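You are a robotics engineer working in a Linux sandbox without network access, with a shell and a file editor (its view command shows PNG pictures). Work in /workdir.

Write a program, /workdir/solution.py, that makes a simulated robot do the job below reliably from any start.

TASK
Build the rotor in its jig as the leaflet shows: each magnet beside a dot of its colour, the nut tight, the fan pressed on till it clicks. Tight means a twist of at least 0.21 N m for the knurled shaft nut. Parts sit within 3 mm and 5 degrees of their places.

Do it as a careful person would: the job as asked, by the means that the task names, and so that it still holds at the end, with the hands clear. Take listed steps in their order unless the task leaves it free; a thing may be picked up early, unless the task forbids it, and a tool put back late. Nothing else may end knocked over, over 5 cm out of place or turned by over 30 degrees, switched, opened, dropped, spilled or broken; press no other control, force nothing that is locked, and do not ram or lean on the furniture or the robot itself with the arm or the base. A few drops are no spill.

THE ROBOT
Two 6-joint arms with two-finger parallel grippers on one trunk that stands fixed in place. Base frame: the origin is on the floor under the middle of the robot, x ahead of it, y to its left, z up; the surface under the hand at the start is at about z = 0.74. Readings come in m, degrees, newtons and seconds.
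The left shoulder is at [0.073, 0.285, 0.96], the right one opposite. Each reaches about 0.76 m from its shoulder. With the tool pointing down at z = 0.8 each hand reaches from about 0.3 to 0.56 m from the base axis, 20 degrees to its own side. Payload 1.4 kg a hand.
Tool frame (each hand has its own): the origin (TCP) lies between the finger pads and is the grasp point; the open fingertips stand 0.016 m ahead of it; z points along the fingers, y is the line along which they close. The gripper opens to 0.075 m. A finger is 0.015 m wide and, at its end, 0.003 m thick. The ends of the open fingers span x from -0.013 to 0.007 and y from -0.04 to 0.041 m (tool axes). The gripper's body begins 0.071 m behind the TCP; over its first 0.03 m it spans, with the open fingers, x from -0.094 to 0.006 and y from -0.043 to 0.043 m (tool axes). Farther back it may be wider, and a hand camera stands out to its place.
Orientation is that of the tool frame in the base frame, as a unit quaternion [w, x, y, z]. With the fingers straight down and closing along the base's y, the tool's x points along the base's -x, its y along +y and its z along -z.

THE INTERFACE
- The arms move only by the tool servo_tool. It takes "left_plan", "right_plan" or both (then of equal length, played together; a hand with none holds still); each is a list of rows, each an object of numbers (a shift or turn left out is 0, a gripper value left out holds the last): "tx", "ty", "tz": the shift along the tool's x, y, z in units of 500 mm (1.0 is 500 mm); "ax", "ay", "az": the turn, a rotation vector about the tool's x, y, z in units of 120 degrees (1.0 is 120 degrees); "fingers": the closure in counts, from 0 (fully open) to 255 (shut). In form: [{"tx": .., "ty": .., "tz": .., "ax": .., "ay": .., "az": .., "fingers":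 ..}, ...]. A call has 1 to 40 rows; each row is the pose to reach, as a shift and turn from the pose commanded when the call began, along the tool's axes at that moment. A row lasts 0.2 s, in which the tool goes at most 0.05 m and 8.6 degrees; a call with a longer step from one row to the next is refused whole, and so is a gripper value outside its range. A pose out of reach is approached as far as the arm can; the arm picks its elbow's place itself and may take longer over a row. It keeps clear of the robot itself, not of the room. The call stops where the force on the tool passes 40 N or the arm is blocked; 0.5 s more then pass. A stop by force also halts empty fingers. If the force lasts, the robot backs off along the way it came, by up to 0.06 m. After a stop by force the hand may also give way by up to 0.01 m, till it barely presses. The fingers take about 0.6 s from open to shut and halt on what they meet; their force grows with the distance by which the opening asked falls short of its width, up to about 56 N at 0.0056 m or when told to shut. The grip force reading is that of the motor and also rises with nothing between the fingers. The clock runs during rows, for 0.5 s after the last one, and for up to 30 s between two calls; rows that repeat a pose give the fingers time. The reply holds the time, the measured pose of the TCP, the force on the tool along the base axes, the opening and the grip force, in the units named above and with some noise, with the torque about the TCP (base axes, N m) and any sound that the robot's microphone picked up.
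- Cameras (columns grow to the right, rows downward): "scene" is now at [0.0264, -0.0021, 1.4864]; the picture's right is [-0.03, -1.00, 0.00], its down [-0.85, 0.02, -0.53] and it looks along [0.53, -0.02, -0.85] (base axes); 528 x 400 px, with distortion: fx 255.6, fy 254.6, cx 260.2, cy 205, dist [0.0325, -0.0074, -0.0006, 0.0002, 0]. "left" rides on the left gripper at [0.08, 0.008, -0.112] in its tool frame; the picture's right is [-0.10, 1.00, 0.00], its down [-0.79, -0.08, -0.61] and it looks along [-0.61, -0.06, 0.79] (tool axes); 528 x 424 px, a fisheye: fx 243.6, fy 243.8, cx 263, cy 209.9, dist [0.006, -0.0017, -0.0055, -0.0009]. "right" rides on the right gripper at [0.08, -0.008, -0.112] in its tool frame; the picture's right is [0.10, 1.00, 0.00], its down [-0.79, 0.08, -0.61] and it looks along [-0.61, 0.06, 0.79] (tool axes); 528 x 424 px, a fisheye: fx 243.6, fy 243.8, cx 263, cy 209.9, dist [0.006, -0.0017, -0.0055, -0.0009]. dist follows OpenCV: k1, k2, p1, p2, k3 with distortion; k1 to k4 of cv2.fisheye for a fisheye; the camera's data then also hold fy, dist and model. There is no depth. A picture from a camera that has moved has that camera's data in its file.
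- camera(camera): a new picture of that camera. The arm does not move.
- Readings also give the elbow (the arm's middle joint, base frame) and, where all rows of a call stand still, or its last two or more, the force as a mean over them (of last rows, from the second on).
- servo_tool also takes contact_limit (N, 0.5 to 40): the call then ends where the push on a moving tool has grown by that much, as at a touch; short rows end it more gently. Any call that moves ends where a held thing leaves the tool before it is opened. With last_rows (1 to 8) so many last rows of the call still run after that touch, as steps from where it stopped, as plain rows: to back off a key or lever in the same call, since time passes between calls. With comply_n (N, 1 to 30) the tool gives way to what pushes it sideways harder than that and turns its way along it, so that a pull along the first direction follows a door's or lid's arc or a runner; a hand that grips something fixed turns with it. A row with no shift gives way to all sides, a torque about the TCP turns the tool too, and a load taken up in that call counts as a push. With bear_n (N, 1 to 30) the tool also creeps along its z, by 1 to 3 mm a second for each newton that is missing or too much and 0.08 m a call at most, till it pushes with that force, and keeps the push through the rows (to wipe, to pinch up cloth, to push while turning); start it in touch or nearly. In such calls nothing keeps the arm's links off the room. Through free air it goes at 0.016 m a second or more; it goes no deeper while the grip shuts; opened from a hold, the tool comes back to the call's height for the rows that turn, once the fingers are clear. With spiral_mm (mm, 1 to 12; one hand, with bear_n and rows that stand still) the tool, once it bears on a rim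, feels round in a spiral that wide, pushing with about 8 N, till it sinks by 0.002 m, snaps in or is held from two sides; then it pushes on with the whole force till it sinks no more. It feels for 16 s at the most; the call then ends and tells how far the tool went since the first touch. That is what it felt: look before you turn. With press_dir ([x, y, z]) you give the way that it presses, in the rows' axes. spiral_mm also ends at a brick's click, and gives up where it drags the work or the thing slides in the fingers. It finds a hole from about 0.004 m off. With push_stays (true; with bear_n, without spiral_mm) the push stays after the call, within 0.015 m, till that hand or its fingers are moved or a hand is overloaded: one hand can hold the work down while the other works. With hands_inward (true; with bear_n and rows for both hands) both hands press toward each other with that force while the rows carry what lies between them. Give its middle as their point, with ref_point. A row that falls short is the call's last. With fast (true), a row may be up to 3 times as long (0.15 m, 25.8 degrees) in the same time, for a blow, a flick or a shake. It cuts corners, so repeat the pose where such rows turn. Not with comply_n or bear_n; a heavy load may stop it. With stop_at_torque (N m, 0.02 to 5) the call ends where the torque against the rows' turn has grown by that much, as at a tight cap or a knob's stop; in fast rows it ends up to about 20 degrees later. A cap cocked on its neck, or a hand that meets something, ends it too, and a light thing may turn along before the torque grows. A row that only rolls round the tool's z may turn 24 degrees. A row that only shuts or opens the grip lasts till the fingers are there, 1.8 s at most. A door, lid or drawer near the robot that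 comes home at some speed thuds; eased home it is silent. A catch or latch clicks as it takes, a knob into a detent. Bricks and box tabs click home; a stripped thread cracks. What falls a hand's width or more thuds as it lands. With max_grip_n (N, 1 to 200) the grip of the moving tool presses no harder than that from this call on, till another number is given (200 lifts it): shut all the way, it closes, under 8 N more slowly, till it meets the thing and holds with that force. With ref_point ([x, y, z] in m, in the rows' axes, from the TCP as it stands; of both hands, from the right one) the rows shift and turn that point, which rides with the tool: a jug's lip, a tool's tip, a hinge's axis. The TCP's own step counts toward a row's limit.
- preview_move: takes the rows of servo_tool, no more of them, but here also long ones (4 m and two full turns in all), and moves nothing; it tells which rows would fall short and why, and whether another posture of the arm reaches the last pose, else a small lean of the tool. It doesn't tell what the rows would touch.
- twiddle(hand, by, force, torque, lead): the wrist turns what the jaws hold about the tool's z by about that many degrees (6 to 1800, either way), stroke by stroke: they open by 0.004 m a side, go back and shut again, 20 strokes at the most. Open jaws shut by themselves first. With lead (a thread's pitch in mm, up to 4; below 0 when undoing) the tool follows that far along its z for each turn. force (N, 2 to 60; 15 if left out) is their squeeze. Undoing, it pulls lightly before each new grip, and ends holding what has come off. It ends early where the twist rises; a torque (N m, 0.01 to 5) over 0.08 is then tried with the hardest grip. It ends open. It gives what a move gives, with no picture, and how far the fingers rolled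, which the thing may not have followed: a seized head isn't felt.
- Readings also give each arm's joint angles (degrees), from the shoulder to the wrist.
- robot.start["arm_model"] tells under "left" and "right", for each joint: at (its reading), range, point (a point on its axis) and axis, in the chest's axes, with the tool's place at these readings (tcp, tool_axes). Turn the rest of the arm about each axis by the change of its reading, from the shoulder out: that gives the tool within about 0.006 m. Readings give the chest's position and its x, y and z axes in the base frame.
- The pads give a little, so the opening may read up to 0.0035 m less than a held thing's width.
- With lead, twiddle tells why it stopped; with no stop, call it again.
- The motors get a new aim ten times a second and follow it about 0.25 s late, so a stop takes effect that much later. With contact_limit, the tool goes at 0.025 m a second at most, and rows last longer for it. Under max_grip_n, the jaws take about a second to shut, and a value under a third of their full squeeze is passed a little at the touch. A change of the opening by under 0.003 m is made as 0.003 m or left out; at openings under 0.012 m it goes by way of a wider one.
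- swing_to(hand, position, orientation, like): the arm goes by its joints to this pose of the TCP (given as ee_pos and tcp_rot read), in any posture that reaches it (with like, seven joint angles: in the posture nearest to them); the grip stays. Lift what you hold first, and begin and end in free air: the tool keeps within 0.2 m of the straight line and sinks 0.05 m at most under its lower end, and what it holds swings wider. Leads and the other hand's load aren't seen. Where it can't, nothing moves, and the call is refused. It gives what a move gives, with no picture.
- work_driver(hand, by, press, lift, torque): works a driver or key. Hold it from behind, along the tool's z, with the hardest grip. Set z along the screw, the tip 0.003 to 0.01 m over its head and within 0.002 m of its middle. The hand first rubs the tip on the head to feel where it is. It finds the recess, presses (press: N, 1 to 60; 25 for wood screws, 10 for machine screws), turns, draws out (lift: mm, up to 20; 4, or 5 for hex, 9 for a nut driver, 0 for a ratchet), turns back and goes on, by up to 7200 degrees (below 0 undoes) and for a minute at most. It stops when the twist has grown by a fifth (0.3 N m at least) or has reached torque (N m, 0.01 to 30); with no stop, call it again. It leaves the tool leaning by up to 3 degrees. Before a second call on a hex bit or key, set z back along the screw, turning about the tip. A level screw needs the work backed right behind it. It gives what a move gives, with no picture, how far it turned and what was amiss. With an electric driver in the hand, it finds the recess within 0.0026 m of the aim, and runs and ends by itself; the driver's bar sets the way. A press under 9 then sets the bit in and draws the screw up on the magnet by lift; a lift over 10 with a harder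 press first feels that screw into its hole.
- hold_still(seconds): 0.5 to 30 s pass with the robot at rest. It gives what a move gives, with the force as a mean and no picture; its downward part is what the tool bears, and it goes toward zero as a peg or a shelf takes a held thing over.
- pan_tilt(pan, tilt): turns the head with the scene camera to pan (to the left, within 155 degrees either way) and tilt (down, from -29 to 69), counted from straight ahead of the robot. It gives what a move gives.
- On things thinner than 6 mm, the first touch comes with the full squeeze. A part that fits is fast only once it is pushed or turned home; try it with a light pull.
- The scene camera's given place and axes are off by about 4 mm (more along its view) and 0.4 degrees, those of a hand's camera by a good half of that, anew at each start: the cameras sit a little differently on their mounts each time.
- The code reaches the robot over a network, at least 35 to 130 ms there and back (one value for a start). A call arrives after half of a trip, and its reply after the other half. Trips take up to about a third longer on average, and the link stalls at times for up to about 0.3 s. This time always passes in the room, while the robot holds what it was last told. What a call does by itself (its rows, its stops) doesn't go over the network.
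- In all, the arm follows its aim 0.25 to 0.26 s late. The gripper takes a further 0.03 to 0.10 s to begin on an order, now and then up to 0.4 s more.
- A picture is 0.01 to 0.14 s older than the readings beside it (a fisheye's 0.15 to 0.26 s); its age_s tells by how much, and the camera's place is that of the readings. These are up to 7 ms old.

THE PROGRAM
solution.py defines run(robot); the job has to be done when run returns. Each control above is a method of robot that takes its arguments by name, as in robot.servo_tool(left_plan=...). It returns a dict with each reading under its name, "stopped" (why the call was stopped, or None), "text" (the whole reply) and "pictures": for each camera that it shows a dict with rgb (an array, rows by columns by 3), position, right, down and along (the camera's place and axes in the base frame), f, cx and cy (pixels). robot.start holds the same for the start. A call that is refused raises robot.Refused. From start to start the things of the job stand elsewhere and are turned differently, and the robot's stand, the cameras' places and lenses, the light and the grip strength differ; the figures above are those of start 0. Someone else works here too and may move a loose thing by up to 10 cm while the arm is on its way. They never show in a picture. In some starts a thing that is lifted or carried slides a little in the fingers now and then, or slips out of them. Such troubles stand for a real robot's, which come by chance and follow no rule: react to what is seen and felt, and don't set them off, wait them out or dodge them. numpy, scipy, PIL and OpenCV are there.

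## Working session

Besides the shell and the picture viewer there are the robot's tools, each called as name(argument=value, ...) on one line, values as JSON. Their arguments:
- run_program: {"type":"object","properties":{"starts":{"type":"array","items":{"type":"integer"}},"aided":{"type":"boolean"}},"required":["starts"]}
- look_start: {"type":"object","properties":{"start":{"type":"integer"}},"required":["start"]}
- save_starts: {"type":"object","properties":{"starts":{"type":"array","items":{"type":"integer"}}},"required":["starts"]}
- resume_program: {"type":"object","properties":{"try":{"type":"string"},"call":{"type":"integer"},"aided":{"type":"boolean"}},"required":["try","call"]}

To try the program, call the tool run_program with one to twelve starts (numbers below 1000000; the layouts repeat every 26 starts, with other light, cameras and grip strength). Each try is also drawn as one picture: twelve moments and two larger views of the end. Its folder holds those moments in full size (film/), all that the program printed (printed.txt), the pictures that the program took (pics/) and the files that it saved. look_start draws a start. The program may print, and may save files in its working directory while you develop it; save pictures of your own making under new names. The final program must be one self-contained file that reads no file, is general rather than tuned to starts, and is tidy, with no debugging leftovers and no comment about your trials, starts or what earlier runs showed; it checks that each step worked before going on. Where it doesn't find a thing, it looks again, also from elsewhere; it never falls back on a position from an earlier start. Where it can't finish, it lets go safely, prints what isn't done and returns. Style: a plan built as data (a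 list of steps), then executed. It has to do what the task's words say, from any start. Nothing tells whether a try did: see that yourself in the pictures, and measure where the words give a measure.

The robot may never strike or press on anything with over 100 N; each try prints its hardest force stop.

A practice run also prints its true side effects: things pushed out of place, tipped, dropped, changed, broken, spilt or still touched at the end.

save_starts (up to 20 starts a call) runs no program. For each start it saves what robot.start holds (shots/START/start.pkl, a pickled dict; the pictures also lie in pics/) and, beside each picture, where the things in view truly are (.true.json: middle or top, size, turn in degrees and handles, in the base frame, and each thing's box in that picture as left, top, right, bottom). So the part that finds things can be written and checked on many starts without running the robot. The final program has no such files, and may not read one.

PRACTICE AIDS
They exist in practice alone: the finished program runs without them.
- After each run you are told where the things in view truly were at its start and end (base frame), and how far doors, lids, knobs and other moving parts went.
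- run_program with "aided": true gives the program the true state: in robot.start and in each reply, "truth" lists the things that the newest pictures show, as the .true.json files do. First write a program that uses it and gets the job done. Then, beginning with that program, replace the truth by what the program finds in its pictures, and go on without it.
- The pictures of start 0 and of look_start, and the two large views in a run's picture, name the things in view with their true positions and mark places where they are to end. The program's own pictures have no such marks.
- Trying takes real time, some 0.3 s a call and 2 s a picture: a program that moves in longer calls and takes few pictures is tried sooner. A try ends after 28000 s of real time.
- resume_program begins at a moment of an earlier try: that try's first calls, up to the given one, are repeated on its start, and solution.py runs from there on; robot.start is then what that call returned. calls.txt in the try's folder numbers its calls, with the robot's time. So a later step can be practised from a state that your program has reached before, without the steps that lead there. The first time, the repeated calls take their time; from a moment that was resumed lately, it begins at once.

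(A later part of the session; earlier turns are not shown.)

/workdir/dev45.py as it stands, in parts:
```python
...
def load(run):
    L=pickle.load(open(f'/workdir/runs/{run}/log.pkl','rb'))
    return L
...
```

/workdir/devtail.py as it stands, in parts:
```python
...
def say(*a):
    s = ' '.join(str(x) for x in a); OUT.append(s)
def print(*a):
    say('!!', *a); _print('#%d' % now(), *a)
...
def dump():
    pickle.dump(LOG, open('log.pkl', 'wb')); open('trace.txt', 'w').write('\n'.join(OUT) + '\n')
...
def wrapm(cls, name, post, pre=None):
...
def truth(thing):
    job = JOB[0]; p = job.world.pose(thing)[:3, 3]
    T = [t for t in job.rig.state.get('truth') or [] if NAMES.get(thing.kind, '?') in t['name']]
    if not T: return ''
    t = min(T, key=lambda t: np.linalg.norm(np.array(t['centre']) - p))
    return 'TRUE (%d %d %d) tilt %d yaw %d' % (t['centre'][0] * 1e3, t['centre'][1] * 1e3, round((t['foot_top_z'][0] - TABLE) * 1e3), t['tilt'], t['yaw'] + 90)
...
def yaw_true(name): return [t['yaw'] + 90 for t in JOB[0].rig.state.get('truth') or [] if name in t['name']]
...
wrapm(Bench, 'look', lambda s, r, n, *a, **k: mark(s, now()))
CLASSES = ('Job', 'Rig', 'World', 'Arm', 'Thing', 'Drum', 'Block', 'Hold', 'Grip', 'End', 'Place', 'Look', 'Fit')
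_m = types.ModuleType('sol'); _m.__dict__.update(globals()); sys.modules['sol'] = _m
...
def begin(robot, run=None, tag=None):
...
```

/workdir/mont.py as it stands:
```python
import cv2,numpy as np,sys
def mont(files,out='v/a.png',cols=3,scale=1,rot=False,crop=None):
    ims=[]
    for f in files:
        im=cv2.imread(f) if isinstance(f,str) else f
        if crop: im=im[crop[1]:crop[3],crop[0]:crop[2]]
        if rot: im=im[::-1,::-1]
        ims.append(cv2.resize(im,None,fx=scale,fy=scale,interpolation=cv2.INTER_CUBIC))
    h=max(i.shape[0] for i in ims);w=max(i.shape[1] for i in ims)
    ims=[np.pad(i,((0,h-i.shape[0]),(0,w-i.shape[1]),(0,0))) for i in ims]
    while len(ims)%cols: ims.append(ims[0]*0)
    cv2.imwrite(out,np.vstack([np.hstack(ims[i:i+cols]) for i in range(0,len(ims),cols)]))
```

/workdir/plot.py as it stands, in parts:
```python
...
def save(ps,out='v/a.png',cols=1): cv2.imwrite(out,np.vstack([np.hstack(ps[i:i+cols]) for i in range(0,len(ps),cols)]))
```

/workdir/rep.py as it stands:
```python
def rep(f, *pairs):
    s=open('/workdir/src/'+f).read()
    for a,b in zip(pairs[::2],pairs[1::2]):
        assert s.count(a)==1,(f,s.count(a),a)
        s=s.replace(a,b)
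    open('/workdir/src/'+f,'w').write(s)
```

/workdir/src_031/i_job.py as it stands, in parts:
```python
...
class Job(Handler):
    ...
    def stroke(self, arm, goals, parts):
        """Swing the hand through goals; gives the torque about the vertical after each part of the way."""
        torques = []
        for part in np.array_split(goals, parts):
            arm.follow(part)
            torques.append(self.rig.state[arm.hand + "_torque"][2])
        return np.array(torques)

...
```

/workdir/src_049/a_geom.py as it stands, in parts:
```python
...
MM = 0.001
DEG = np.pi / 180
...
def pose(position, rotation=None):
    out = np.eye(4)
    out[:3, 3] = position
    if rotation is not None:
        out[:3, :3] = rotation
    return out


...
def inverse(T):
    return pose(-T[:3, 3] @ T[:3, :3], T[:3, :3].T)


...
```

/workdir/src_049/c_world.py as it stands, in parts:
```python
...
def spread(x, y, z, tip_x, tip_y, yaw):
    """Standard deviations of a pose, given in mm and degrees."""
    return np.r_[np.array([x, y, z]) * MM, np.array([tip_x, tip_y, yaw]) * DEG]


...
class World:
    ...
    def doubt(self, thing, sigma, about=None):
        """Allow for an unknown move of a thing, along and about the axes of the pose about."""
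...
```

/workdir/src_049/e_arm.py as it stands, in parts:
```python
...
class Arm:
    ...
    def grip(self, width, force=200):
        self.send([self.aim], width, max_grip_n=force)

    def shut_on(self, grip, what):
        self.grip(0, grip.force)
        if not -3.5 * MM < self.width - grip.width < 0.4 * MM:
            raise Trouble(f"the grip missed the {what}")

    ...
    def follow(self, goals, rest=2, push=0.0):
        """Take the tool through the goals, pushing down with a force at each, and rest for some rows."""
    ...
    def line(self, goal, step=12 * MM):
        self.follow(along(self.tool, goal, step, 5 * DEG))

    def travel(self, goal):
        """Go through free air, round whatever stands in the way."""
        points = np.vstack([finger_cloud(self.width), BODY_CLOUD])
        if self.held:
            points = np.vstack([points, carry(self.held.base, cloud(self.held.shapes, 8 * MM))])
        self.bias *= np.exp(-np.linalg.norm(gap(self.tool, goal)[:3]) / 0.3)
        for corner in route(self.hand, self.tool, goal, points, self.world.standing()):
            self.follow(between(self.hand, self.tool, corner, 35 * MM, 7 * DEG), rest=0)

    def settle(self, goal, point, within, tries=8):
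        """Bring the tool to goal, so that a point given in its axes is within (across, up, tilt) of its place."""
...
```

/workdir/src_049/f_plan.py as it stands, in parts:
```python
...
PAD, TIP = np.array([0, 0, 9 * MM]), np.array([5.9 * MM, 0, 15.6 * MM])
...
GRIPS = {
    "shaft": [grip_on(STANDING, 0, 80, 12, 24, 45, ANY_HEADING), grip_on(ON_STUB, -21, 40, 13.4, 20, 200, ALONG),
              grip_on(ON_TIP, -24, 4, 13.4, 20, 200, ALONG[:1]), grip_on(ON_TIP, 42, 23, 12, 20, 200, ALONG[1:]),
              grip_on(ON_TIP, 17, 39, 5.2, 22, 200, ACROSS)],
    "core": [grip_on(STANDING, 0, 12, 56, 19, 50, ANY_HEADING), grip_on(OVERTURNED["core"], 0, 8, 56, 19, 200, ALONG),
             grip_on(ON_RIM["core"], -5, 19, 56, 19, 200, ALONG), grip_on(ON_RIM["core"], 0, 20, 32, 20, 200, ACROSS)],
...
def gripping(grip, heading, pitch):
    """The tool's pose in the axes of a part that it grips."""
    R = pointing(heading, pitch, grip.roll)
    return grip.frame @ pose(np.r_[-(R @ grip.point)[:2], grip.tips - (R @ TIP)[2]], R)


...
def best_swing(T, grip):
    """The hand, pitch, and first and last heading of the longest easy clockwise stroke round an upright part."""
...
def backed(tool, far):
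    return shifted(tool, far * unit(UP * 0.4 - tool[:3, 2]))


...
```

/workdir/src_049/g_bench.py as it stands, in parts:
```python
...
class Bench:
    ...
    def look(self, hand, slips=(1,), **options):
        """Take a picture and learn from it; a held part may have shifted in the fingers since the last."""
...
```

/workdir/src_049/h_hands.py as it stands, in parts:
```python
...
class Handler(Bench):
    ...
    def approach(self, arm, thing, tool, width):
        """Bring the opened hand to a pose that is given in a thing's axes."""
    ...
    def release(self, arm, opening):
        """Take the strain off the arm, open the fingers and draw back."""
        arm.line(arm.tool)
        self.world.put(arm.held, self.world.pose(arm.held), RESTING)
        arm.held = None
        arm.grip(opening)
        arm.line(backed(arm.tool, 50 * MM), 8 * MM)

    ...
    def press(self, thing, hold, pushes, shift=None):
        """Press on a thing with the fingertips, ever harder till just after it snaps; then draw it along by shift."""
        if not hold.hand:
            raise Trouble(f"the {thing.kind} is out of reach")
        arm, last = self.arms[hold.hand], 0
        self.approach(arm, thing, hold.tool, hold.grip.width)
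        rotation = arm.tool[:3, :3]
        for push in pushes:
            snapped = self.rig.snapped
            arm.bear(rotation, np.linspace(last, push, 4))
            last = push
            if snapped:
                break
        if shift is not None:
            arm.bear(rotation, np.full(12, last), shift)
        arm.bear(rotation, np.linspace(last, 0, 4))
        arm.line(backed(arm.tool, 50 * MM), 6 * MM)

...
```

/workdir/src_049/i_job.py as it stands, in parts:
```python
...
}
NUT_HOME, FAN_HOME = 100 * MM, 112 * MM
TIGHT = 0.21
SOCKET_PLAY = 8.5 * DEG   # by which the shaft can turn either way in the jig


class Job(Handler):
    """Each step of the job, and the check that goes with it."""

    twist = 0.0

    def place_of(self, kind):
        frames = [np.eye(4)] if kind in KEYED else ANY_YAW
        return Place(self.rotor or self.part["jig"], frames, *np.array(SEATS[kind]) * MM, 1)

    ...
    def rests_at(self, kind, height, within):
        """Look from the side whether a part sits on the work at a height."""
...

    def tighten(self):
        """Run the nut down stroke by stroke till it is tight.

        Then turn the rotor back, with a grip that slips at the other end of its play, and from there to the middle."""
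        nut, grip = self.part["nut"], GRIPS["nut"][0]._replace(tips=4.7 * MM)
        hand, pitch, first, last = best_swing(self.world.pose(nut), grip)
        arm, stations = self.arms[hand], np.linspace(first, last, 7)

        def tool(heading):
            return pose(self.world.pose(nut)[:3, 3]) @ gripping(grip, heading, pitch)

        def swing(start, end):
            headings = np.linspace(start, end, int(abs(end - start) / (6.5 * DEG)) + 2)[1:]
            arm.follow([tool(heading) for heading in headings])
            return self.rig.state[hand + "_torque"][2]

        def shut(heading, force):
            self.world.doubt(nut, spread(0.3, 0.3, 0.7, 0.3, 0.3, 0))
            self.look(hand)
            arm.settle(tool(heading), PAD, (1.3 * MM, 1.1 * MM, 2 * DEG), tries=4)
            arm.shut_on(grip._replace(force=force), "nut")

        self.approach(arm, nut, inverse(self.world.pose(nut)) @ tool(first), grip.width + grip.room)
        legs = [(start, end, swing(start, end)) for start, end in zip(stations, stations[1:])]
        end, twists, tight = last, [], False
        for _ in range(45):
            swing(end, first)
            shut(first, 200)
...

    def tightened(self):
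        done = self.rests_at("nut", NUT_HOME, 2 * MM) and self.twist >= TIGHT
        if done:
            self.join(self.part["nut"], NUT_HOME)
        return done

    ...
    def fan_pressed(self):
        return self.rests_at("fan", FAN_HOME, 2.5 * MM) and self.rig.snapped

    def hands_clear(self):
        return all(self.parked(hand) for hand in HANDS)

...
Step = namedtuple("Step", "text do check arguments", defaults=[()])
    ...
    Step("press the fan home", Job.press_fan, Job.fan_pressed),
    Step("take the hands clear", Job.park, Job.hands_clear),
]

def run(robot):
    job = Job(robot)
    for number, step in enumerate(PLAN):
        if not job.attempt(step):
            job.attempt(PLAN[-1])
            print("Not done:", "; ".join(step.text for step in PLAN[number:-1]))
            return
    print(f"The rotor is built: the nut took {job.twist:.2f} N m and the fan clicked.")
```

```bash
cd /workdir && for s in 58 62 66; do echo == $s; awk '/==== step 12/,0' runs/048_start$s/trace.txt | grep -v "look\|settle" | cut -c1-170 | head -24; done
```

```text
== 58
==== step 12 set the fan on call 753 t 1185.6 real 03:37:40
 #755 servo_tool r 200 F [-0.1, 0.1, 0.0] M [-0.03, 0.01, 0.02] w 74.7 g 0.0 []
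located fan (654.5 -144.9 0.2) tilt -0.0,0.2 yaw -0.2 TRUE (647 -150 0) tilt 0 yaw 125 
way fan 3.3 right cost 3.3 w54 pitch 48 direct
 #758 servo_tool r 200 F [4.0, 0.4, 1.1] M [0.05, 0.01, -0.01] w 71.9 g 0.1 []
 #766 servo_tool r 35 F [0.2, -0.3, 0.0] M [-0.03, 0.02, -0.02] w 53.0 g 30.8 []
attached fan (655.6 -145.3 0.1) tilt -0.0,0.3 yaw -0.3 TRUE (647 -150 0) tilt 0 yaw 125
   feel 125.5 (0, 0, 0) -> [  1.5   0.8 128.4] F [-4.9, -2.5, 0.6] TRUE (586 50 128) tilt 0 yaw 141
   feel 120.5 (0, 0, 0) -> [  3.2   2.6 128.5] F [-1.4, -0.1, 8.8] TRUE (588 52 129) tilt 1 yaw 142
   feel 125.5 (0, 0, 0) -> [  1.7   1.6 128.7] F [2.8, 1.8, -0.1] TRUE (586 50 129) tilt 1 yaw 141
   feel 120.5 (0, 0, 0) -> [  3.1   2.6 128.4] F [0.7, 0.8, 4.5] TRUE (588 52 129) tilt 1 yaw 142
   feel 125.5 (-1.3, 0, 0) -> [  1.5   1.  127.1] F [-3.5, -1.9, -0.8] TRUE (586 49 127) tilt 0 yaw 141
   feel 120.5 (-1.3, 0, 0) -> [  0.9   0.7 122.7] F [0.3, 0.6, 1.7] TRUE (585 49 123) tilt 0 yaw 141
   feel 118.0 (0, 0, 0) -> [  1.3   0.9 118. ] F [1.4, 0.3, 1.6] TRUE (585 49 118) tilt 1 yaw 141
 #811 servo_tool r 200 F [1.1, 0.0, 0.3] M [0.01, -0.01, 0.02] w 71.9 g 0.1 []
rests fan True [ -0.1   0.  115.1] TRUE (585 50 115) tilt 0 yaw 142
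==== step 13 press the fan home call 816 t 1275.6 real 03:39:34
 #817 servo_tool l 200 F [1.5, -1.6, 1.1] M [0.02, 0.04, 0.03] w 15.8 g 0.0 []
 #825 bear 6.0 F [1.9, 0.1, 4.4] tip [590.3  57.3 130.4]
 #826 bear 12.0 F [-1.6, 0.6, 9.9] tip [590.3  58.2 127.9]
 #827 servo_tool l  F [1.0, 0.4, 14.8] M [-0.02, -0.1, 0.02] w 15.8 g 0.0 ['heard: snap']
 #827 bear 17.0 F [1.0, 0.4, 14.8] tip [588.9  58.9 124.9]
 #828 servo_tool l  F [0.2, 0.0, 18.2] M [-0.08, -0.17, 0.02] w 15.8 g 0.0 []
 #828 bear 22.0 F [0.2, 0.0, 18.2] tip [587.9  60.2 121.6]
== 62
==== step 12 set the fan on call 690 t 1065.2 real 03:34:07
located fan (647.0 -57.2 0.0) tilt -0.1,0.1 yaw 0.1 TRUE (649 -64 0) tilt 0 yaw 270 
way fan 8.8 left cost 8.8 w54 pitch 50 direct
 #695 servo_tool l 200 F [1.9, 1.5, 0.5] M [0.01, -0.03, -0.03] w 72.0 g 0.1 []
 #704 servo_tool l 35 F [-3.1, 0.8, 0.0] M [0.0, -0.05, 0.0] w 52.8 g 31.8 []
attached fan (648.2 -56.3 -0.0) tilt -0.2,-0.1 yaw 0.2 TRUE (650 -64 1) tilt 0 yaw 270
   feel 125.5 (0, 0, 0) -> [  2.1  -0.4 129.7] F [-1.4, 0.0, 4.4] TRUE (589 149 130) tilt 0 yaw -43
   feel 120.5 (0, 0, 0) -> [  2.3  -0.4 129.7] F [-7.8, 2.2, 9.3] TRUE (590 149 130) tilt 0 yaw -43
   feel 125.5 (0, 0, 0) -> [  1.9   0.1 129.1] F [-0.9, 0.4, 4.7] TRUE (588 150 129) tilt 1 yaw -43
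   feel 120.5 (0, 0, 0) -> [  2.1   0.2 129. ] F [-7.7, 2.0, 8.4] TRUE (589 149 129) tilt 0 yaw -43
   feel 125.5 (-1.3, 0, 0) -> [ -0.1  -0.4 126.5] F [1.4, 0.6, 1.0] TRUE (585 149 126) tilt 1 yaw -43
   feel 120.5 (-1.3, 0, 0) -> [  0.2  -0.3 120.6] F [0.5, 0.1, 0.1] TRUE (584 150 120) tilt 1 yaw -43
 #743 servo_tool l 200 F [-0.8, 1.5, 0.2] M [-0.02, 0.02, 0.02] w 71.7 g 0.1 []
rests fan True [  0.1  -0.1 115. ] TRUE (585 150 115) tilt 0 yaw -43
==== step 13 press the fan home call 746 t 1145.4 real 03:36:00
 #747 servo_tool l 200 F [0.6, -0.3, -0.1] M [0.01, -0.01, 0.05] w 15.6 g 0.0 []
 #755 bear 6.0 F [0.3, 0.7, 4.1] tip [579.4 158.5 130.8]
 #756 bear 12.0 F [1.3, -0.2, 11.8] tip [578.  159.4 128.9]
 #757 servo_tool l  F [1.4, -1.5, 15.1] M [-0.02, -0.04, 0.0] w 15.6 g 0.1 ['heard: snap']
 #757 bear 17.0 F [1.4, -1.5, 15.1] tip [575.5 160.5 126. ]
 #758 servo_tool l  F [0.4, 0.2, 19.3] M [-0.08, -0.11, 0.03] w 15.6 g 0.1 []
 #758 bear 22.0 F [0.4, 0.2, 19.3] tip [573.4 160.8 123. ]
 #759 bear 0.0 F [-2.7, 1.1, 1.8] tip [578.9 157.7 129.3]
 #761 servo_tool l 200 F [3.8, -1.1, 0.3] M [-0.01, -0.02, 0.03] w 75.0 g 0.1 []
== 66
==== step 12 set the fan on call 835 t 1289.2 real 03:38:53
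located fan (524.3 -233.0 0.1) tilt -0.0,0.1 yaw 0.0 TRUE (529 -232 0) tilt 0 yaw 211 
way fan 1.4 right cost 1.4 w54 pitch 40 direct
 #839 servo_tool r 200 F [-4.5, -0.6, -1.4] M [-0.01, -0.03, -0.02] w 71.8 g 0.1 []
 #848 servo_tool r 35 F [-0.7, -1.0, 5.2] M [-0.07, 0.15, -0.02] w 52.6 g 31.1 []
attached fan (525.6 -233.5 0.1) tilt -0.0,0.2 yaw -0.2 TRUE (529 -232 0) tilt 0 yaw 211
   feel 125.5 (0, 0, 0) -> [  2.6   1.9 128. ] F [0.5, 1.4, 5.5] TRUE (538 51 128) tilt 1 yaw 204
   feel 120.5 (0, 0, 0) -> [  2.2   1.9 128.1] F [-2.3, -1.2, 7.4] TRUE (538 52 129) tilt 1 yaw 204
   feel 125.5 (0, 0, 0) -> [  0.2   0.6 124.5] F [0.5, 1.4, 0.7] TRUE (534 49 124) tilt 1 yaw 203
   feel 120.5 (0, 0, 0) -> [  0.1   0.5 119.8] F [2.9, 3.3, 0.5] TRUE (534 49 119) tilt 0 yaw 203
 #877 servo_tool r 200 F [-1.6, -0.6, -0.9] M [0.04, -0.01, -0.05] w 72.5 g 0.1 []
rests fan True [ -0.1   0.1 115.3] TRUE (535 49 115) tilt 0 yaw 203
==== step 13 press the fan home call 880 t 1351.8 real 03:40:08
 #883 servo_tool l 200 F [-0.1, 0.4, 0.3] M [0.02, 0.03, 0.01] w 16.3 g 0.1 []
 #892 bear 6.0 F [-2.3, 0.7, 1.5] tip [531.3  53.  130.8]
 #893 bear 12.0 F [-1.0, 0.7, 7.6] tip [529.8  54.4 129. ]
 #894 bear 17.0 F [-0.7, 0.7, 11.8] tip [527.9  56.4 126.7]
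 #895 servo_tool l  F [-0.1, -0.6, 18.2] M [-0.03, -0.1, 0.03] w 16.3 g 0.0 []
 #895 bear 22.0 F [-0.1, -0.6, 18.2] tip [526.4  57.8 124.2]
 #896 servo_tool l  F [-1.2, -1.9, 20.9] M [-0.06, -0.14, 0.06] w 16.3 g 0.0 ['heard: snap']
 #896 bear 27.0 F [-1.2, -1.9, 20.9] tip [525.3  59.  121. ]
 #897 servo_tool l  F [-0.8, -1.1, 22.8] M [-0.09, -0.18, 0.02] w 16.3 g 0.1 []
 #897 bear 32.0 F [-0.8, -1.1, 22.8] tip [523.7  60.1 115.3]
 #898 bear 0.0 F [-0.7, -0.7, 11.6] tip [534.9  54.1 127.4]
```

```bash
cd /workdir && python3 - <<'E'
from PIL import Image
n=['821_left','831_left','837_left','846_left','864_right','866_right','872_right','877_right','888_right','894_right','907_left','918_left']
im=Image.new('RGB',(4*400,3*360))
for i,x in enumerate(n):
    a=Image.open(f'runs/049_start71/pics/{x}.png').crop((163,90,363,270)).resize((400,360),Image.BICUBIC)
    im.paste(a,((i%4)*400,(i//4)*360))
im.save('v/a.png')
E
```

```text
(no output)
```

View /workdir/v/a.png

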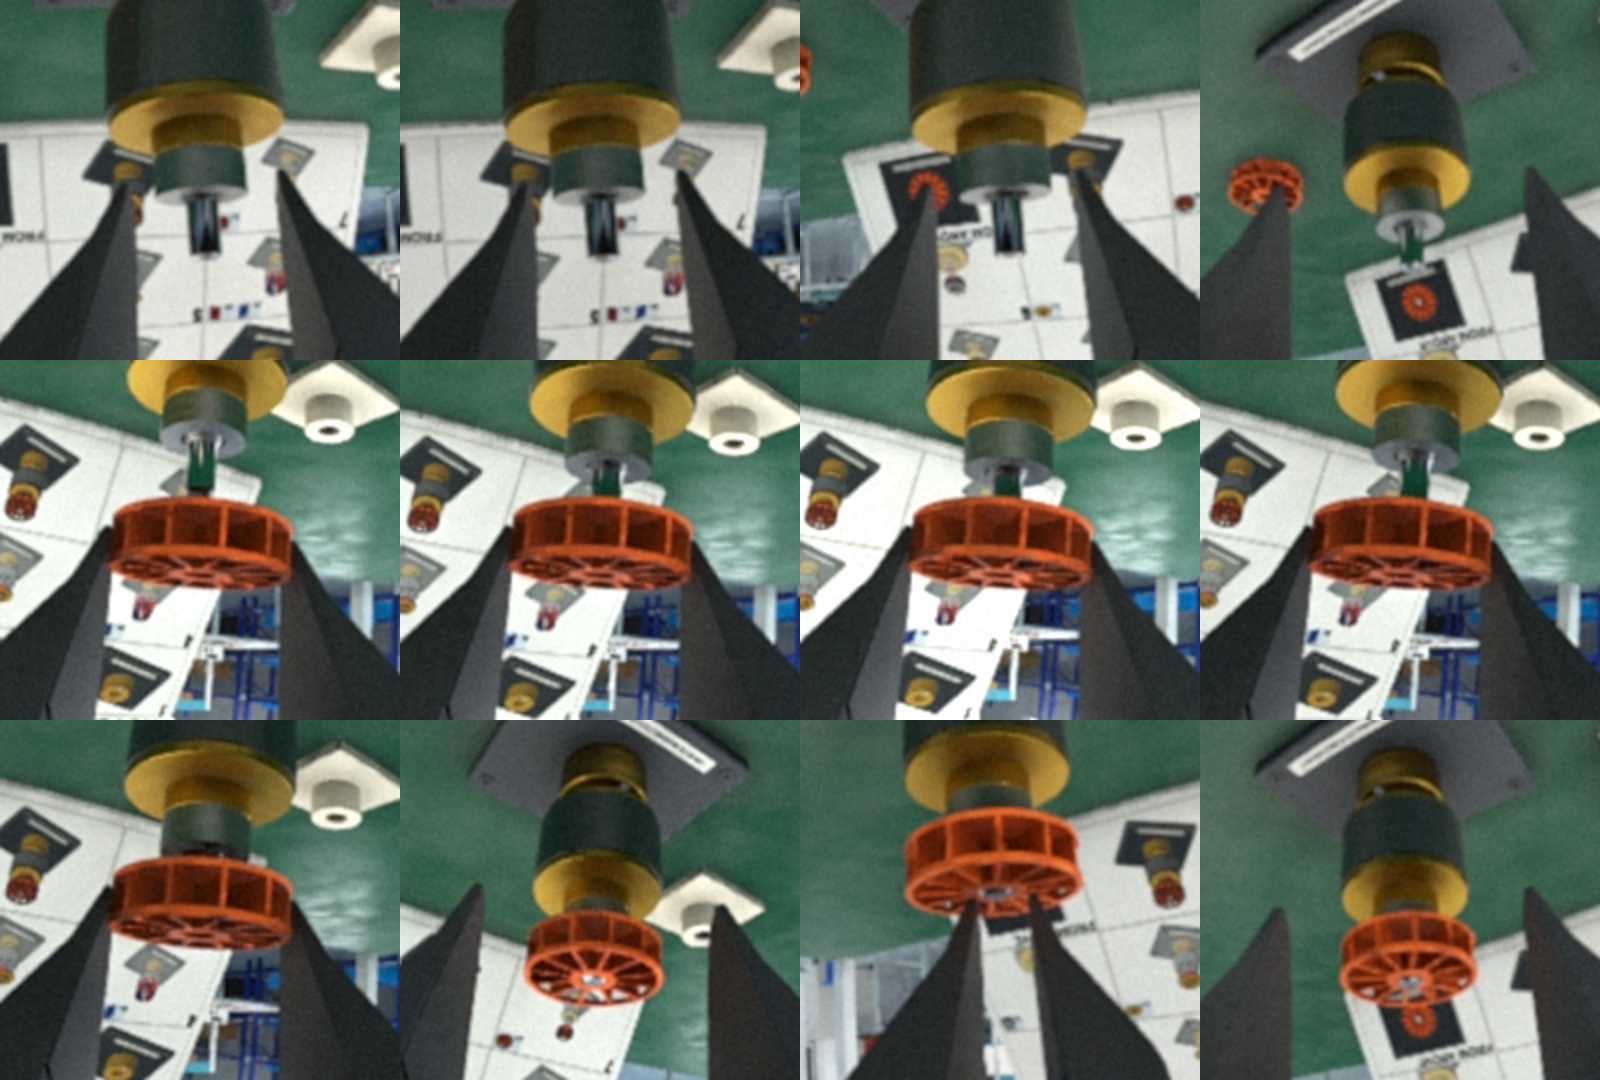

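```bash
cd /workdir && python3 - <<'E'
from rep import rep
s=open('src/i_job.py').read()
a=s.index('    def tighten(self):'); b=s.index('    def tightened(self):')
new='''    def tighten(self):
        """Run the nut down stroke by stroke till it is tight; the arm's own friction is read in an idle stroke."""
        wrench = Wrench(self, self.part["nut"], GRIPS["nut"][0]._replace(tips=4.7 * MM, force=200))
        legs = [(heading, wrench.swing(heading)) for heading in np.linspace(wrench.first, wrench.last, 7)[1:]]
        twists, tight = [], False
        for _ in range(45):
            wrench.shut(wrench.first)
            for count, (heading, friction) in enumerate(legs):
                twist = wrench.swing(heading) - friction
                twists = twists + [twist] if twist > 0.6 * TIGHT else []
                tight = len(twists) > 1 and twist > 1.55 * TIGHT or len(twists) > 7
                if tight or min(len(twists), count + 1) > 2:
                    break
            wrench.open()
            if tight:
                self.twist = max(twists)
                break
        wrench.arm.withdraw()

'''
s=s[:a]+new+s[b:]
s=s.replace('''class Job(Handler):''','''class Wrench:
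    """A hand that is set round a part on the shaft; from the heading first to last it turns that clockwise."""

    def __init__(self, job, thing, grip):
        self.job, self.thing, self.grip, T = job, thing, grip, job.world.pose(thing)
        hand, self.pitch, self.first, self.last = best_swing(T, grip)
        self.arm, self.heading = job.arms[hand], self.first
        job.approach(self.arm, thing, inverse(T) @ self.tool(self.first), grip.width + grip.room)

    def tool(self, heading):
        return pose(self.job.world.pose(self.thing)[:3, 3]) @ gripping(self.grip, heading, self.pitch)

    def swing(self, heading):
        """Go round to a heading; gives the twist that is read there."""
        headings = np.linspace(self.heading, heading, int(abs(heading - self.heading) / (6.5 * DEG)) + 2)[1:]
        self.arm.follow([self.tool(each) for each in headings])
        self.heading = heading
        return self.job.rig.state[self.arm.hand + "_torque"][2]

    def shut(self, heading):
        self.swing(heading)
        self.job.world.doubt(self.thing, spread(0.3, 0.3, 0.7, 0.3, 0.3, 0))
        self.job.look(self.arm.hand)
        self.arm.settle(self.tool(heading), PAD, (1.3 * MM, 1.1 * MM, 2 * DEG), tries=4)
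        self.arm.shut_on(self.grip, self.thing.kind)

    def open(self):
        self.arm.grip(self.grip.width + self.grip.room)


class Job(Handler):''')
s=s.replace('''    def hands_clear(self):''','''    def centre(self):
        """Turn the rotor by its fan to one end of its play, where the light grip slips, and back to the middle."""
        wrench = Wrench(self, self.part["fan"], GRIPS["fan"][0]._replace(force=8))
        middle = (wrench.first + wrench.last) / 2
        wrench.shut(middle - 15 * DEG)
        wrench.swing(middle + 15 * DEG)
        wrench.swing(middle + 15 * DEG - SOCKET_PLAY)
        wrench.open()
        wrench.arm.withdraw()

    def hands_clear(self):''')
s=s.replace('''    Step("take the hands clear"''','''    Step("turn the rotor square in the jig", Job.centre, Job.fan_pressed),
    Step("take the hands clear"''')
open('src/i_job.py','w').write(s)
rep('src/e_arm.py','''    def travel(self, goal):''','''    def withdraw(self):
        self.line(backed(self.tool, 50 * MM), 8 * MM)

    def travel(self, goal):''')
rep('src/h_hands.py','''        arm.grip(opening)
        arm.line(backed(arm.tool, 50 * MM), 8 * MM)''','''        arm.grip(opening)
        arm.withdraw()''','''        arm.line(backed(arm.tool, 50 * MM), 6 * MM)''','''        arm.withdraw()''')
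open('x1.py','w').write('''
def _sw(s, r, n, h):
    say('   swing %.1f M %.2f w %.1f F' % (h / DEG, r, s.arm.width * 1e3), s.job.rig.state[s.arm.hand + '_force'], 'fan', yaw_true('fan'), 'nut', yaw_true('nut'), 'shaft', yaw_true('collared'), 'core', yaw_true('core'), truth(s.thing))
wrapm(Wrench, 'swing', _sw)
import json
_R = json.load(open('/workdir/resume.json'))
RESUME = tuple(_R)
''')
E
grep -n "==== step 14" runs/050_*/trace.txt runs/048_start{58,62,66}/trace.txt; sed -i "s/CLASSES = ('Job', /CLASSES = ('Job', 'Wrench', /" devtail.py
echo '["050_start73","step14",14]' > resume.json; ./build.sh x1.py
```

```text
runs/050_start68/trace.txt:681:==== step 14 take the hands clear call 819 t 1286.0 real 05:06:44
runs/050_start71/trace.txt:679:==== step 14 take the hands clear call 828 t 1266.0 real 05:07:59
runs/050_start73/trace.txt:575:==== step 14 take the hands clear call 675 t 1016.3 real 05:01:48
runs/048_start58/trace.txt:662:==== step 14 take the hands clear call 833 t 1300.6 real 03:40:07
runs/048_start62/trace.txt:597:==== step 14 take the hands clear call 763 t 1169.7 real 03:36:32
runs/048_start66/trace.txt:694:==== step 14 take the hands clear call 902 t 1391.0 real 03:40:57
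2023 solution.pyTraceback (most recent call last):
  File "<stdin>", line 70, in <module>
  File "/workdir/rep.py", line 2, in rep
    s=open('/workdir/src/'+f).read()
      ~~~~^^^^^^^^^^^^^^^^^^^
FileNotFoundError: [Errno 2] No such file or directory: '/workdir/src/src/e_arm.py'
```

```bash
cd /workdir && python3 - <<'E'
from rep import rep
rep('e_arm.py','''    def travel(self, goal):''','''    def withdraw(self):
        self.line(backed(self.tool, 50 * MM), 8 * MM)

    def travel(self, goal):''')
rep('h_hands.py','''        arm.grip(opening)
        arm.line(backed(arm.tool, 50 * MM), 8 * MM)''','''        arm.grip(opening)
        arm.withdraw()''','''        arm.line(backed(arm.tool, 50 * MM), 6 * MM)''','''        arm.withdraw()''')
open('x1.py','w').write('''
def _sw(s, r, n, h):
    say('   swing %.1f M %.2f w %.1f F' % (h / DEG, r, s.arm.width * 1e3), s.job.rig.state[s.arm.hand + '_force'], 'fan', yaw_true('fan'), 'nut', yaw_true('nut'), 'shaft', yaw_true('collared'), 'core', yaw_true('core'), truth(s.thing))
wrapm(Wrench, 'swing', _sw)
''')
open('x2.py','w').write("RESUME=('050_start73','step14',14)\n")
E
./build.sh x1.py x2.py; grep -n "withdraw" src/*.py
```

```text
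2030 solution.py
src/e_arm.py:128:    def withdraw(self):
src/h_hands.py:211:        arm.withdraw()
src/h_hands.py:236:        arm.withdraw()
src/i_job.py:147:        wrench.arm.withdraw()
src/i_job.py:171:        wrench.arm.withdraw()
```

resume_program(try="050_start73", call=675, aided=true)

```text
start 73: the program ran to its end; ended at 1045 s after 17 calls; force stops 0; side effects: none; picture: runs/051_start73/film.png
truly, at the start (base frame, m): collared shaft middle [0.37, 0.159, 0.797], turned -155.0 degrees; slotted core middle [0.597, -0.066, 0.756], turned -137.0 degrees; brass end ring middle [0.521, 0.345, 0.747], turned -72.0 degrees; red magnet middle [0.336, 0.026, 0.761], turned -96.0 degrees; blue magnet middle [0.331, -0.02, 0.761], turned -96.0 degrees; red magnet middle [0.326, -0.067, 0.761], turned -96.0 degrees; blue magnet middle [0.384, 0.021, 0.761], turned -96.0 degrees; red magnet middle [0.379, -0.026, 0.761], turned -96.0 degrees; blue magnet middle [0.374, -0.072, 0.761], turned -96.0 degrees; knurled shaft nut middle [0.596, 0.09, 0.746], turned 175.0 degrees; cooling fan middle [0.553, -0.195, 0.747], turned -52.0 degrees; shaft holder middle [0.555, 0.24, 0.754], turned -90.0 degrees; magnet holder middle [0.355, -0.023, 0.747], turned -96.0 degrees
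truly, at the end (base frame, m): collared shaft middle [0.485, 0.1, 0.814], turned -86.0 degrees; slotted core middle [0.485, 0.1, 0.811], turned -86.0 degrees; brass end ring middle [0.485, 0.1, 0.833], turned -67.0 degrees; knurled shaft nut middle [0.485, 0.1, 0.846], turned -148.0 degrees; cooling fan middle [0.485, 0.1, 0.862], turned -40.0 degrees; shaft holder middle [0.555, 0.24, 0.754], turned -90.0 degrees
#692 done, twist 0.54 t 1044.9
```

```bash
cd /workdir; cut -c1-220 runs/051_start73/trace.txt
```

```text
==== step 14 turn the rotor square in the jig call 675 t 1016.8 real 05:40:02
 #676 servo_tool l 200 F [-1.6, 1.2, 0.0] M [-0.01, 0.02, -0.01] w 71.9 g 0.0 []
 #678 look l [-0.1 -0.3  0.2] ji78 st94 fa88 ro52
 #679 settle 1 [0.6 0.7 3.6] bias [-0.2  0.4  1. ]
 #680 look l [-0.6 -1.5 -0.3] ji79 st90 fa94 ro52
 #681 settle 1 [-0.7  0.4  0.7] bias [-0.5  0.5  1.2]
 #682 look l [-0.2 -0.3 -0.6] ji78 st92 fa88 ro50
 #682 settle 0 [0.1 0.5 1.2] bias [-0.5  0.5  1.2]
   swing -39.4 M 0.05 w 71.9 F [-2.7, 0.3, -0.7] fan [35.0] nut [-60.0] shaft [2.0] core [2.0] TRUE (485 100 114) tilt 0 yaw 35
 #684 look l [-0.3 -1.   0.4] ho97 ji76 st98 fa94 ro48
 #684 settle 0 [ 0.6 -0.5 -0.4] bias [-0.5  0.5  1.2]
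 #685 servo_tool l 8 F [-2.0, 0.4, 0.3] M [-0.05, -0.07, 0.05] w 53.3 g 11.0 []
   swing -9.4 M -0.17 w 53.3 F [-1.9, 0.8, -0.4] fan [56.0] nut [-50.0] shaft [12.0] core [12.0] TRUE (485 100 114) tilt 0 yaw 56
   swing -17.9 M 0.05 w 53.3 F [2.5, -2.1, 0.7] fan [50.0] nut [-58.0] shaft [4.0] core [4.0] TRUE (485 100 114) tilt 0 yaw 50
 #688 servo_tool l 200 F [1.3, -1.4, 0.1] M [0.02, 0.0, 0.04] w 72.2 g 0.0 []
 #691 look l [-0.3  0.2 -0.5] ho100 ji78 st96 fa78 ro57
rests fan True [ -0.3  -0.3 114.1] TRUE (485 100 114) tilt 0 yaw 50
==== step 15 take the hands clear call 691 t 1040.7 real 05:40:33
!! done, twist 0.54 t 1044.9
```

```bash
cd /workdir && grep -h "rests fan" runs/048_*/trace.txt runs/050_*/trace.txt | cut -c1-90; python3 - <<'E'
from dev import *
L=load('051_start73')
for e in L[-12:]:
    if e[0]=='call':
        for t in e[4].get('truth') or []:
            if 'fan' in t['name'] or 'nut' in t['name']: print(e[1],t)
E
```

```text
rests fan True [  0.1   0.1 115.1] TRUE (535 -100 115) tilt 0 yaw -34
rests fan True [  0.    0.1 113.9] TRUE (535 -100 114) tilt 0 yaw -34
rests fan True [  0.1  -0.2 115.1] TRUE (535 100 115) tilt 0 yaw 115
rests fan True [  0.   -0.5 113.9] TRUE (535 100 114) tilt 0 yaw 115
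rests fan True [ -0.3   0.4 115.5] TRUE (535 50 115) tilt 0 yaw -6
rests fan True [  0.1  -0.4 113.6] TRUE (535 50 114) tilt 0 yaw -7
rests fan True [  0.2  -0.2 115.5] TRUE (535 100 115) tilt 0 yaw 35
rests fan True [ -0.1  -0.3 113.9] TRUE (535 100 114) tilt 0 yaw 35
rests fan True [  0.2   0.1 115.1] TRUE (535 -100 115) tilt 0 yaw 159
rests fan True [  0.4   0.  113.7] TRUE (535 -100 114) tilt 0 yaw 159
rests fan True [ -0.1   0.  115.1] TRUE (585 50 115) tilt 0 yaw 142
rests fan True [ -0.1  -0.2 113.7] TRUE (585 50 114) tilt 0 yaw 141
rests fan True [ -0.2   0.3 115.1] TRUE (485 -100 115) tilt 0 yaw 265
rests fan True [ -0.2   0.2 114. ] TRUE (485 -100 114) tilt 0 yaw 265
rests fan True [  0.1  -0.1 115. ] TRUE (585 150 115) tilt 0 yaw -43
rests fan True [ -0.1  -0.6 114.1] TRUE (585 150 114) tilt 0 yaw -43
rests fan True [  0.1  -0.4 116.1] TRUE (485 100 115) tilt 0 yaw 96
rests fan True [  0.2  -0.3 113.9] TRUE (485 100 114) tilt 0 yaw 95
rests fan True [  0.2  -0.4 115.6] TRUE (535 100 115) tilt 0 yaw -83
rests fan True [ -0.   -0.5 114. ] TRUE (535 100 114) tilt 0 yaw -84
rests fan True [ -0.1   0.1 115.3] TRUE (535 49 115) tilt 0 yaw 203
rests fan True [  0.1  -0.6 113.8] TRUE (535 50 114) tilt 0 yaw 204
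rests fan True [ -0.3   0.  115.6] TRUE (535 0 115) tilt 0 yaw 68
rests fan True [  0.   -0.3 114.2] TRUE (535 0 114) tilt 0 yaw 68
rests fan True [  0.1   0.2 114.8] TRUE (535 -100 115) tilt 0 yaw 111
rests fan True [ -0.1   0.  113.8] TRUE (535 -100 114) tilt 0 yaw 111
rests fan True [ -0.2   0.5 115.2] TRUE (585 0 115) tilt 0 yaw 61
rests fan True [ -0.1  -0.2 113.7] TRUE (585 0 114) tilt 0 yaw 61
rests fan True [  0.3  -0.2 114.8] TRUE (485 100 115) tilt 0 yaw 36
rests fan True [ -0.   -0.4 114. ] TRUE (485 100 114) tilt 0 yaw 35
688 {'name': 'knurled shaft nut', 'centre': [0.485, 0.1, 0.846], 'size': [0.028, 0.028, 0.012], 'yaw': -148.0, 'tilt': 0, 'foot_top_z': [0.84, 0.852]}
688 {'name': 'cooling fan', 'centre': [0.485, 0.1, 0.862], 'size': [0.054, 0.054, 0.015], 'yaw': -40.0, 'tilt': 0, 'foot_top_z': [0.854, 0.869]}
689 {'name': 'knurled shaft nut', 'centre': [0.485, 0.1, 0.846], 'size': [0.028, 0.028, 0.012], 'yaw': -148.0, 'tilt': 0, 'foot_top_z': [0.84, 0.852]}
689 {'name': 'cooling fan', 'centre': [0.485, 0.1, 0.862], 'size': [0.054, 0.054, 0.015], 'yaw': -40.0, 'tilt': 0, 'foot_top_z': [0.854, 0.869]}
690 {'name': 'knurled shaft nut', 'centre': [0.485, 0.1, 0.846], 'size': [0.028, 0.028, 0.012], 'yaw': -148.0, 'tilt': 0, 'foot_top_z': [0.84, 0.852]}
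690 {'name': 'cooling fan', 'centre': [0.485, 0.1, 0.862], 'size': [0.054, 0.054, 0.015], 'yaw': -40.0, 'tilt': 0, 'foot_top_z': [0.854, 0.869]}
691 {'name': 'knurled shaft nut', 'centre': [0.485, 0.1, 0.846], 'size': [0.028, 0.028, 0.012], 'yaw': -148.0, 'tilt': 0, 'foot_top_z': [0.84, 0.852]}
691 {'name': 'cooling fan', 'centre': [0.485, 0.1, 0.862], 'size': [0.054, 0.054, 0.015], 'yaw': -40.0, 'tilt': 0, 'foot_top_z': [0.854, 0.869]}
692 {'name': 'knurled shaft nut', 'centre': [0.485, 0.1, 0.846], 'size': [0.028, 0.028, 0.012], 'yaw': -148.0, 'tilt': 0, 'foot_top_z': [0.84, 0.852]}
692 {'name': 'cooling fan', 'centre': [0.485, 0.1, 0.862], 'size': [0.054, 0.054, 0.015], 'yaw': -40.0, 'tilt': 0, 'foot_top_z': [0.854, 0.869]}
```

```bash
cd /workdir && python3 - <<'E'
from rep import rep
rep('i_job.py','NUT_HOME, FAN_HOME = 100 * MM, 112 * MM','NUT_HOME, FAN_HOME = 100 * MM, 114 * MM','''self.rests_at("fan", FAN_HOME, 2.5 * MM)''','''self.rests_at("fan", FAN_HOME, 0.8 * MM)''')
open('x2.py','w').write('''
def run(robot):
    try:
        job = begin(robot, '050_start73', 'step14')
        for force in (2, 3, 4, 2, 3, 4, 1):
            job.tried.clear()
            say('--- force', force)
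            w = Wrench(job, job.part["fan"], GRIPS["fan"][0]._replace(force=force))
            middle = (w.first + w.last) / 2
            try:
                w.shut(middle + 10 * DEG)
                w.swing(middle - 10 * DEG)
                w.swing(middle + 1 * DEG)
            except Trouble as t: say('trouble', t)
            w.open(); w.arm.withdraw()
            say('end', 'fan', yaw_true('fan'), 'shaft', yaw_true('collared'), job.fan_pressed())
    except Exception: print(traceback.format_exc())
    dump()
''')
E
./build.sh x1.py x2.py
```

```text
2047 solution.py
```

resume_program(try="050_start73", call=675, aided=true)

```text
start 73: the program ran to its end; ended at 1184 s after 120 calls; force stops 0; side effects: none; picture: runs/052_start73/film.png
truly, at the start (base frame, m): collared shaft middle [0.37, 0.159, 0.797], turned -155.0 degrees; slotted core middle [0.597, -0.066, 0.756], turned -137.0 degrees; brass end ring middle [0.521, 0.345, 0.747], turned -72.0 degrees; red magnet middle [0.336, 0.026, 0.761], turned -96.0 degrees; blue magnet middle [0.331, -0.02, 0.761], turned -96.0 degrees; red magnet middle [0.326, -0.067, 0.761], turned -96.0 degrees; blue magnet middle [0.384, 0.021, 0.761], turned -96.0 degrees; red magnet middle [0.379, -0.026, 0.761], turned -96.0 degrees; blue magnet middle [0.374, -0.072, 0.761], turned -96.0 degrees; knurled shaft nut middle [0.596, 0.09, 0.746], turned 175.0 degrees; cooling fan middle [0.553, -0.195, 0.747], turned -52.0 degrees; shaft holder middle [0.555, 0.24, 0.754], turned -90.0 degrees; magnet holder middle [0.355, -0.023, 0.747], turned -96.0 degrees
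truly, at the end (base frame, m): collared shaft middle [0.485, 0.1, 0.814], turned -90.0 degrees; slotted core middle [0.485, 0.1, 0.811], turned -91.0 degrees; brass end ring middle [0.485, 0.1, 0.833], turned -72.0 degrees; knurled shaft nut middle [0.485, 0.1, 0.846], turned -153.0 degrees; cooling fan middle [0.485, 0.1, 0.862], turned -89.0 degrees; shaft holder middle [0.555, 0.24, 0.754], turned -90.0 degrees; magnet holder middle [0.355, -0.023, 0.747], turned -96.0 degrees; leaflet middle [0.784, 0.074, 0.873], turned -80.0 degrees
```

```bash
cd /workdir && grep -v "look\|settle\| 200 F" runs/052_start73/trace.txt | cut -c1-170
```

```text
--- force 2
   swing -14.4 M 0.04 w 71.9 F [2.7, -1.9, -0.2] fan [35.0] nut [-60.0] shaft [2.0] core [2.0] TRUE (485 100 114) tilt 0 yaw 35
 #687 servo_tool l 2 F [-0.9, -0.6, 0.4] M [-0.01, -0.04, -0.02] w 53.6 g 2.7 []
   swing -34.4 M 0.13 w 53.6 F [-2.6, -0.2, 0.2] fan [21.0] nut [-72.0] shaft [-9.0] core [-10.0] TRUE (485 100 114) tilt 0 yaw 21
   swing -23.4 M -0.06 w 53.6 F [1.8, -0.4, 0.3] fan [30.0] nut [-62.0] shaft [0.0] core [0.0] TRUE (485 100 114) tilt 0 yaw 30
rests fan True [ -0.1  -0.4 114.1] TRUE (485 100 114) tilt 0 yaw 30
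end fan [30.0] shaft [0.0] True
--- force 3
   swing -14.4 M 0.00 w 71.6 F [1.3, -0.3, -0.7] fan [30.0] nut [-62.0] shaft [0.0] core [0.0] TRUE (485 100 114) tilt 0 yaw 30
 #704 servo_tool l 3 F [0.9, -0.4, 0.0] M [0.01, -0.01, 0.0] w 53.3 g 4.3 []
   swing -34.4 M 0.11 w 53.3 F [-3.3, 0.7, 0.6] fan [16.0] nut [-72.0] shaft [-10.0] core [-10.0] TRUE (485 100 114) tilt 0 yaw 16
   swing -23.4 M -0.06 w 53.3 F [-0.7, 1.1, -0.2] fan [25.0] nut [-62.0] shaft [0.0] core [-1.0] TRUE (485 100 114) tilt 0 yaw 25
rests fan True [ -0.   -0.8 114. ] TRUE (485 100 114) tilt 0 yaw 25
end fan [25.0] shaft [0.0] True
--- force 4
   swing -14.4 M 0.06 w 72.5 F [3.0, -2.0, 0.0] fan [25.0] nut [-62.0] shaft [0.0] core [0.0] TRUE (485 100 114) tilt 0 yaw 25
 #721 servo_tool l 4 F [2.1, -1.0, -0.2] M [0.03, 0.01, 0.02] w 53.3 g 6.7 []
   swing -34.4 M 0.17 w 53.3 F [-2.7, 0.2, 0.4] fan [8.0] nut [-73.0] shaft [-10.0] core [-11.0] TRUE (485 100 114) tilt 0 yaw 8
   swing -23.4 M -0.04 w 53.3 F [1.8, -0.6, 0.4] fan [17.0] nut [-64.0] shaft [-1.0] core [-2.0] TRUE (485 100 114) tilt 0 yaw 17
rests fan True [ -0.1  -0.5 114.1] TRUE (485 100 114) tilt 0 yaw 17
end fan [17.0] shaft [-1.0] True
--- force 2
   swing -14.4 M 0.04 w 72.2 F [2.7, -1.5, 0.3] fan [17.0] nut [-63.0] shaft [-1.0] core [-1.0] TRUE (485 100 114) tilt 0 yaw 17
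 #737 servo_tool l 2 F [-0.6, 0.9, 0.6] M [-0.02, -0.01, 0.0] w 53.9 g 2.6 []
   swing -34.4 M 0.09 w 53.6 F [-3.0, 1.6, -0.1] fan [8.0] nut [-71.0] shaft [-9.0] core [-10.0] TRUE (485 100 114) tilt 0 yaw 8
   swing -23.4 M -0.05 w 53.6 F [1.4, 0.1, -0.4] fan [17.0] nut [-62.0] shaft [0.0] core [-1.0] TRUE (485 100 114) tilt 0 yaw 17
rests fan True [ -0.2  -0.4 114.2] TRUE (485 100 114) tilt 0 yaw 17
end fan [17.0] shaft [0.0] True
--- force 3
   swing -14.4 M 0.06 w 71.6 F [3.1, -2.0, -0.4] fan [17.0] nut [-62.0] shaft [0.0] core [0.0] TRUE (485 100 114) tilt 0 yaw 17
 #754 servo_tool l 3 F [-2.0, 1.1, 0.1] M [-0.04, -0.04, 0.0] w 53.6 g 4.9 []
   swing -34.4 M 0.13 w 53.3 F [-1.7, 1.1, 0.1] fan [3.0] nut [-72.0] shaft [-10.0] core [-10.0] TRUE (485 100 114) tilt 0 yaw 3
   swing -23.4 M -0.05 w 53.3 F [-1.3, 0.7, 0.5] fan [13.0] nut [-62.0] shaft [0.0] core [-1.0] TRUE (485 100 114) tilt 0 yaw 13
rests fan True [ -0.3  -0.4 114.3] TRUE (485 100 114) tilt 0 yaw 13
end fan [13.0] shaft [0.0] True
--- force 4
   swing -14.4 M 0.01 w 72.5 F [2.7, -2.2, -0.8] fan [13.0] nut [-62.0] shaft [0.0] core [0.0] TRUE (485 100 114) tilt 0 yaw 13
 #772 servo_tool l 4 F [0.4, -0.2, -1.1] M [0.01, 0.0, 0.0] w 53.6 g 6.3 []
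   swing -34.4 M 0.14 w 53.6 F [-0.3, -0.4, -0.2] fan [-3.0] nut [-72.0] shaft [-10.0] core [-10.0] TRUE (485 100 114) tilt 0 yaw -3
   swing -23.4 M -0.06 w 53.6 F [2.5, -1.5, -0.3] fan [6.0] nut [-63.0] shaft [-1.0] core [-1.0] TRUE (485 100 114) tilt 0 yaw 6
rests fan True [ -0.4  -0.5 114.2] TRUE (485 100 114) tilt 0 yaw 6
end fan [6.0] shaft [-1.0] True
--- force 1
   swing -14.3 M 0.02 w 71.6 F [2.6, -1.4, -0.1] fan [6.0] nut [-63.0] shaft [-1.0] core [-1.0] TRUE (485 100 114) tilt 0 yaw 6
 #789 servo_tool l 1 F [0.7, -0.7, -0.4] M [-0.03, -0.02, 0.0] w 53.3 g 4.1 []
   swing -34.3 M 0.10 w 53.6 F [0.3, -0.3, -0.3] fan [-9.0] nut [-72.0] shaft [-10.0] core [-10.0] TRUE (485 100 114) tilt 0 yaw -9
   swing -23.3 M -0.07 w 53.6 F [2.1, -0.7, 0.5] fan [1.0] nut [-63.0] shaft [0.0] core [-1.0] TRUE (485 100 114) tilt 0 yaw 1
rests fan True [ -0.3  -0.4 114.2] TRUE (485 100 114) tilt 0 yaw 1
end fan [1.0] shaft [0.0] True
```

```bash
cd /workdir && python3 - <<'E'
from rep import rep
rep('i_job.py','''        """Turn the rotor by its fan to one end of its play, where the light grip slips, and back to the middle."""
        wrench = Wrench(self, self.part["fan"], GRIPS["fan"][0]._replace(force=8))
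        middle = (wrench.first + wrench.last) / 2
        wrench.shut(middle - 15 * DEG)
        wrench.swing(middle + 15 * DEG)
        wrench.swing(middle + 15 * DEG - SOCKET_PLAY)
''','''        """Turn the rotor by its fan to one end of its play, where the light grip slips, and back to the middle."""
        wrench = Wrench(self, self.part["fan"], GRIPS["fan"][0]._replace(force=3))
        middle = (wrench.first + wrench.last) / 2
        wrench.shut(middle + SOCKET_PLAY / 2)
        wrench.swing(middle - SOCKET_PLAY)
        wrench.swing(middle)
''','''SOCKET_PLAY = 8.5 * DEG   # by which the shaft can turn either way in the jig''','''SOCKET_PLAY = 12 * DEG   # by which a hand can turn the rotor either way in the jig''')
E
./build.sh x1.py; sed -n 8,50p src/i_job.py
```

```text
2029 solution.py
}
NUT_HOME, FAN_HOME = 100 * MM, 114 * MM
TIGHT = 0.21
SOCKET_PLAY = 12 * DEG   # by which a hand can turn the rotor either way in the jig


class Wrench:
    """A hand that is set round a part on the shaft; from the heading first to last it turns that clockwise."""

    def __init__(self, job, thing, grip):
        self.job, self.thing, self.grip, T = job, thing, grip, job.world.pose(thing)
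        hand, self.pitch, self.first, self.last = best_swing(T, grip)
        self.arm, self.heading = job.arms[hand], self.first
        job.approach(self.arm, thing, inverse(T) @ self.tool(self.first), grip.width + grip.room)

    def tool(self, heading):
        return pose(self.job.world.pose(self.thing)[:3, 3]) @ gripping(self.grip, heading, self.pitch)

    def swing(self, heading):
        """Go round to a heading; gives the twist that is read there."""
        headings = np.linspace(self.heading, heading, int(abs(heading - self.heading) / (6.5 * DEG)) + 2)[1:]
        self.arm.follow([self.tool(each) for each in headings])
        self.heading = heading
        return self.job.rig.state[self.arm.hand + "_torque"][2]

    def shut(self, heading):
        self.swing(heading)
        self.job.world.doubt(self.thing, spread(0.3, 0.3, 0.7, 0.3, 0.3, 0))
        self.job.look(self.arm.hand)
        self.arm.settle(self.tool(heading), PAD, (1.3 * MM, 1.1 * MM, 2 * DEG), tries=4)
        self.arm.shut_on(self.grip, self.thing.kind)

    def open(self):
        self.arm.grip(self.grip.width + self.grip.room)


class Job(Handler):
    """Each step of the job, and the check that goes with it."""

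    twist = 0.0

    def place_of(self, kind):
        frames = [np.eye(4)] if kind in KEYED else ANY_YAW
```

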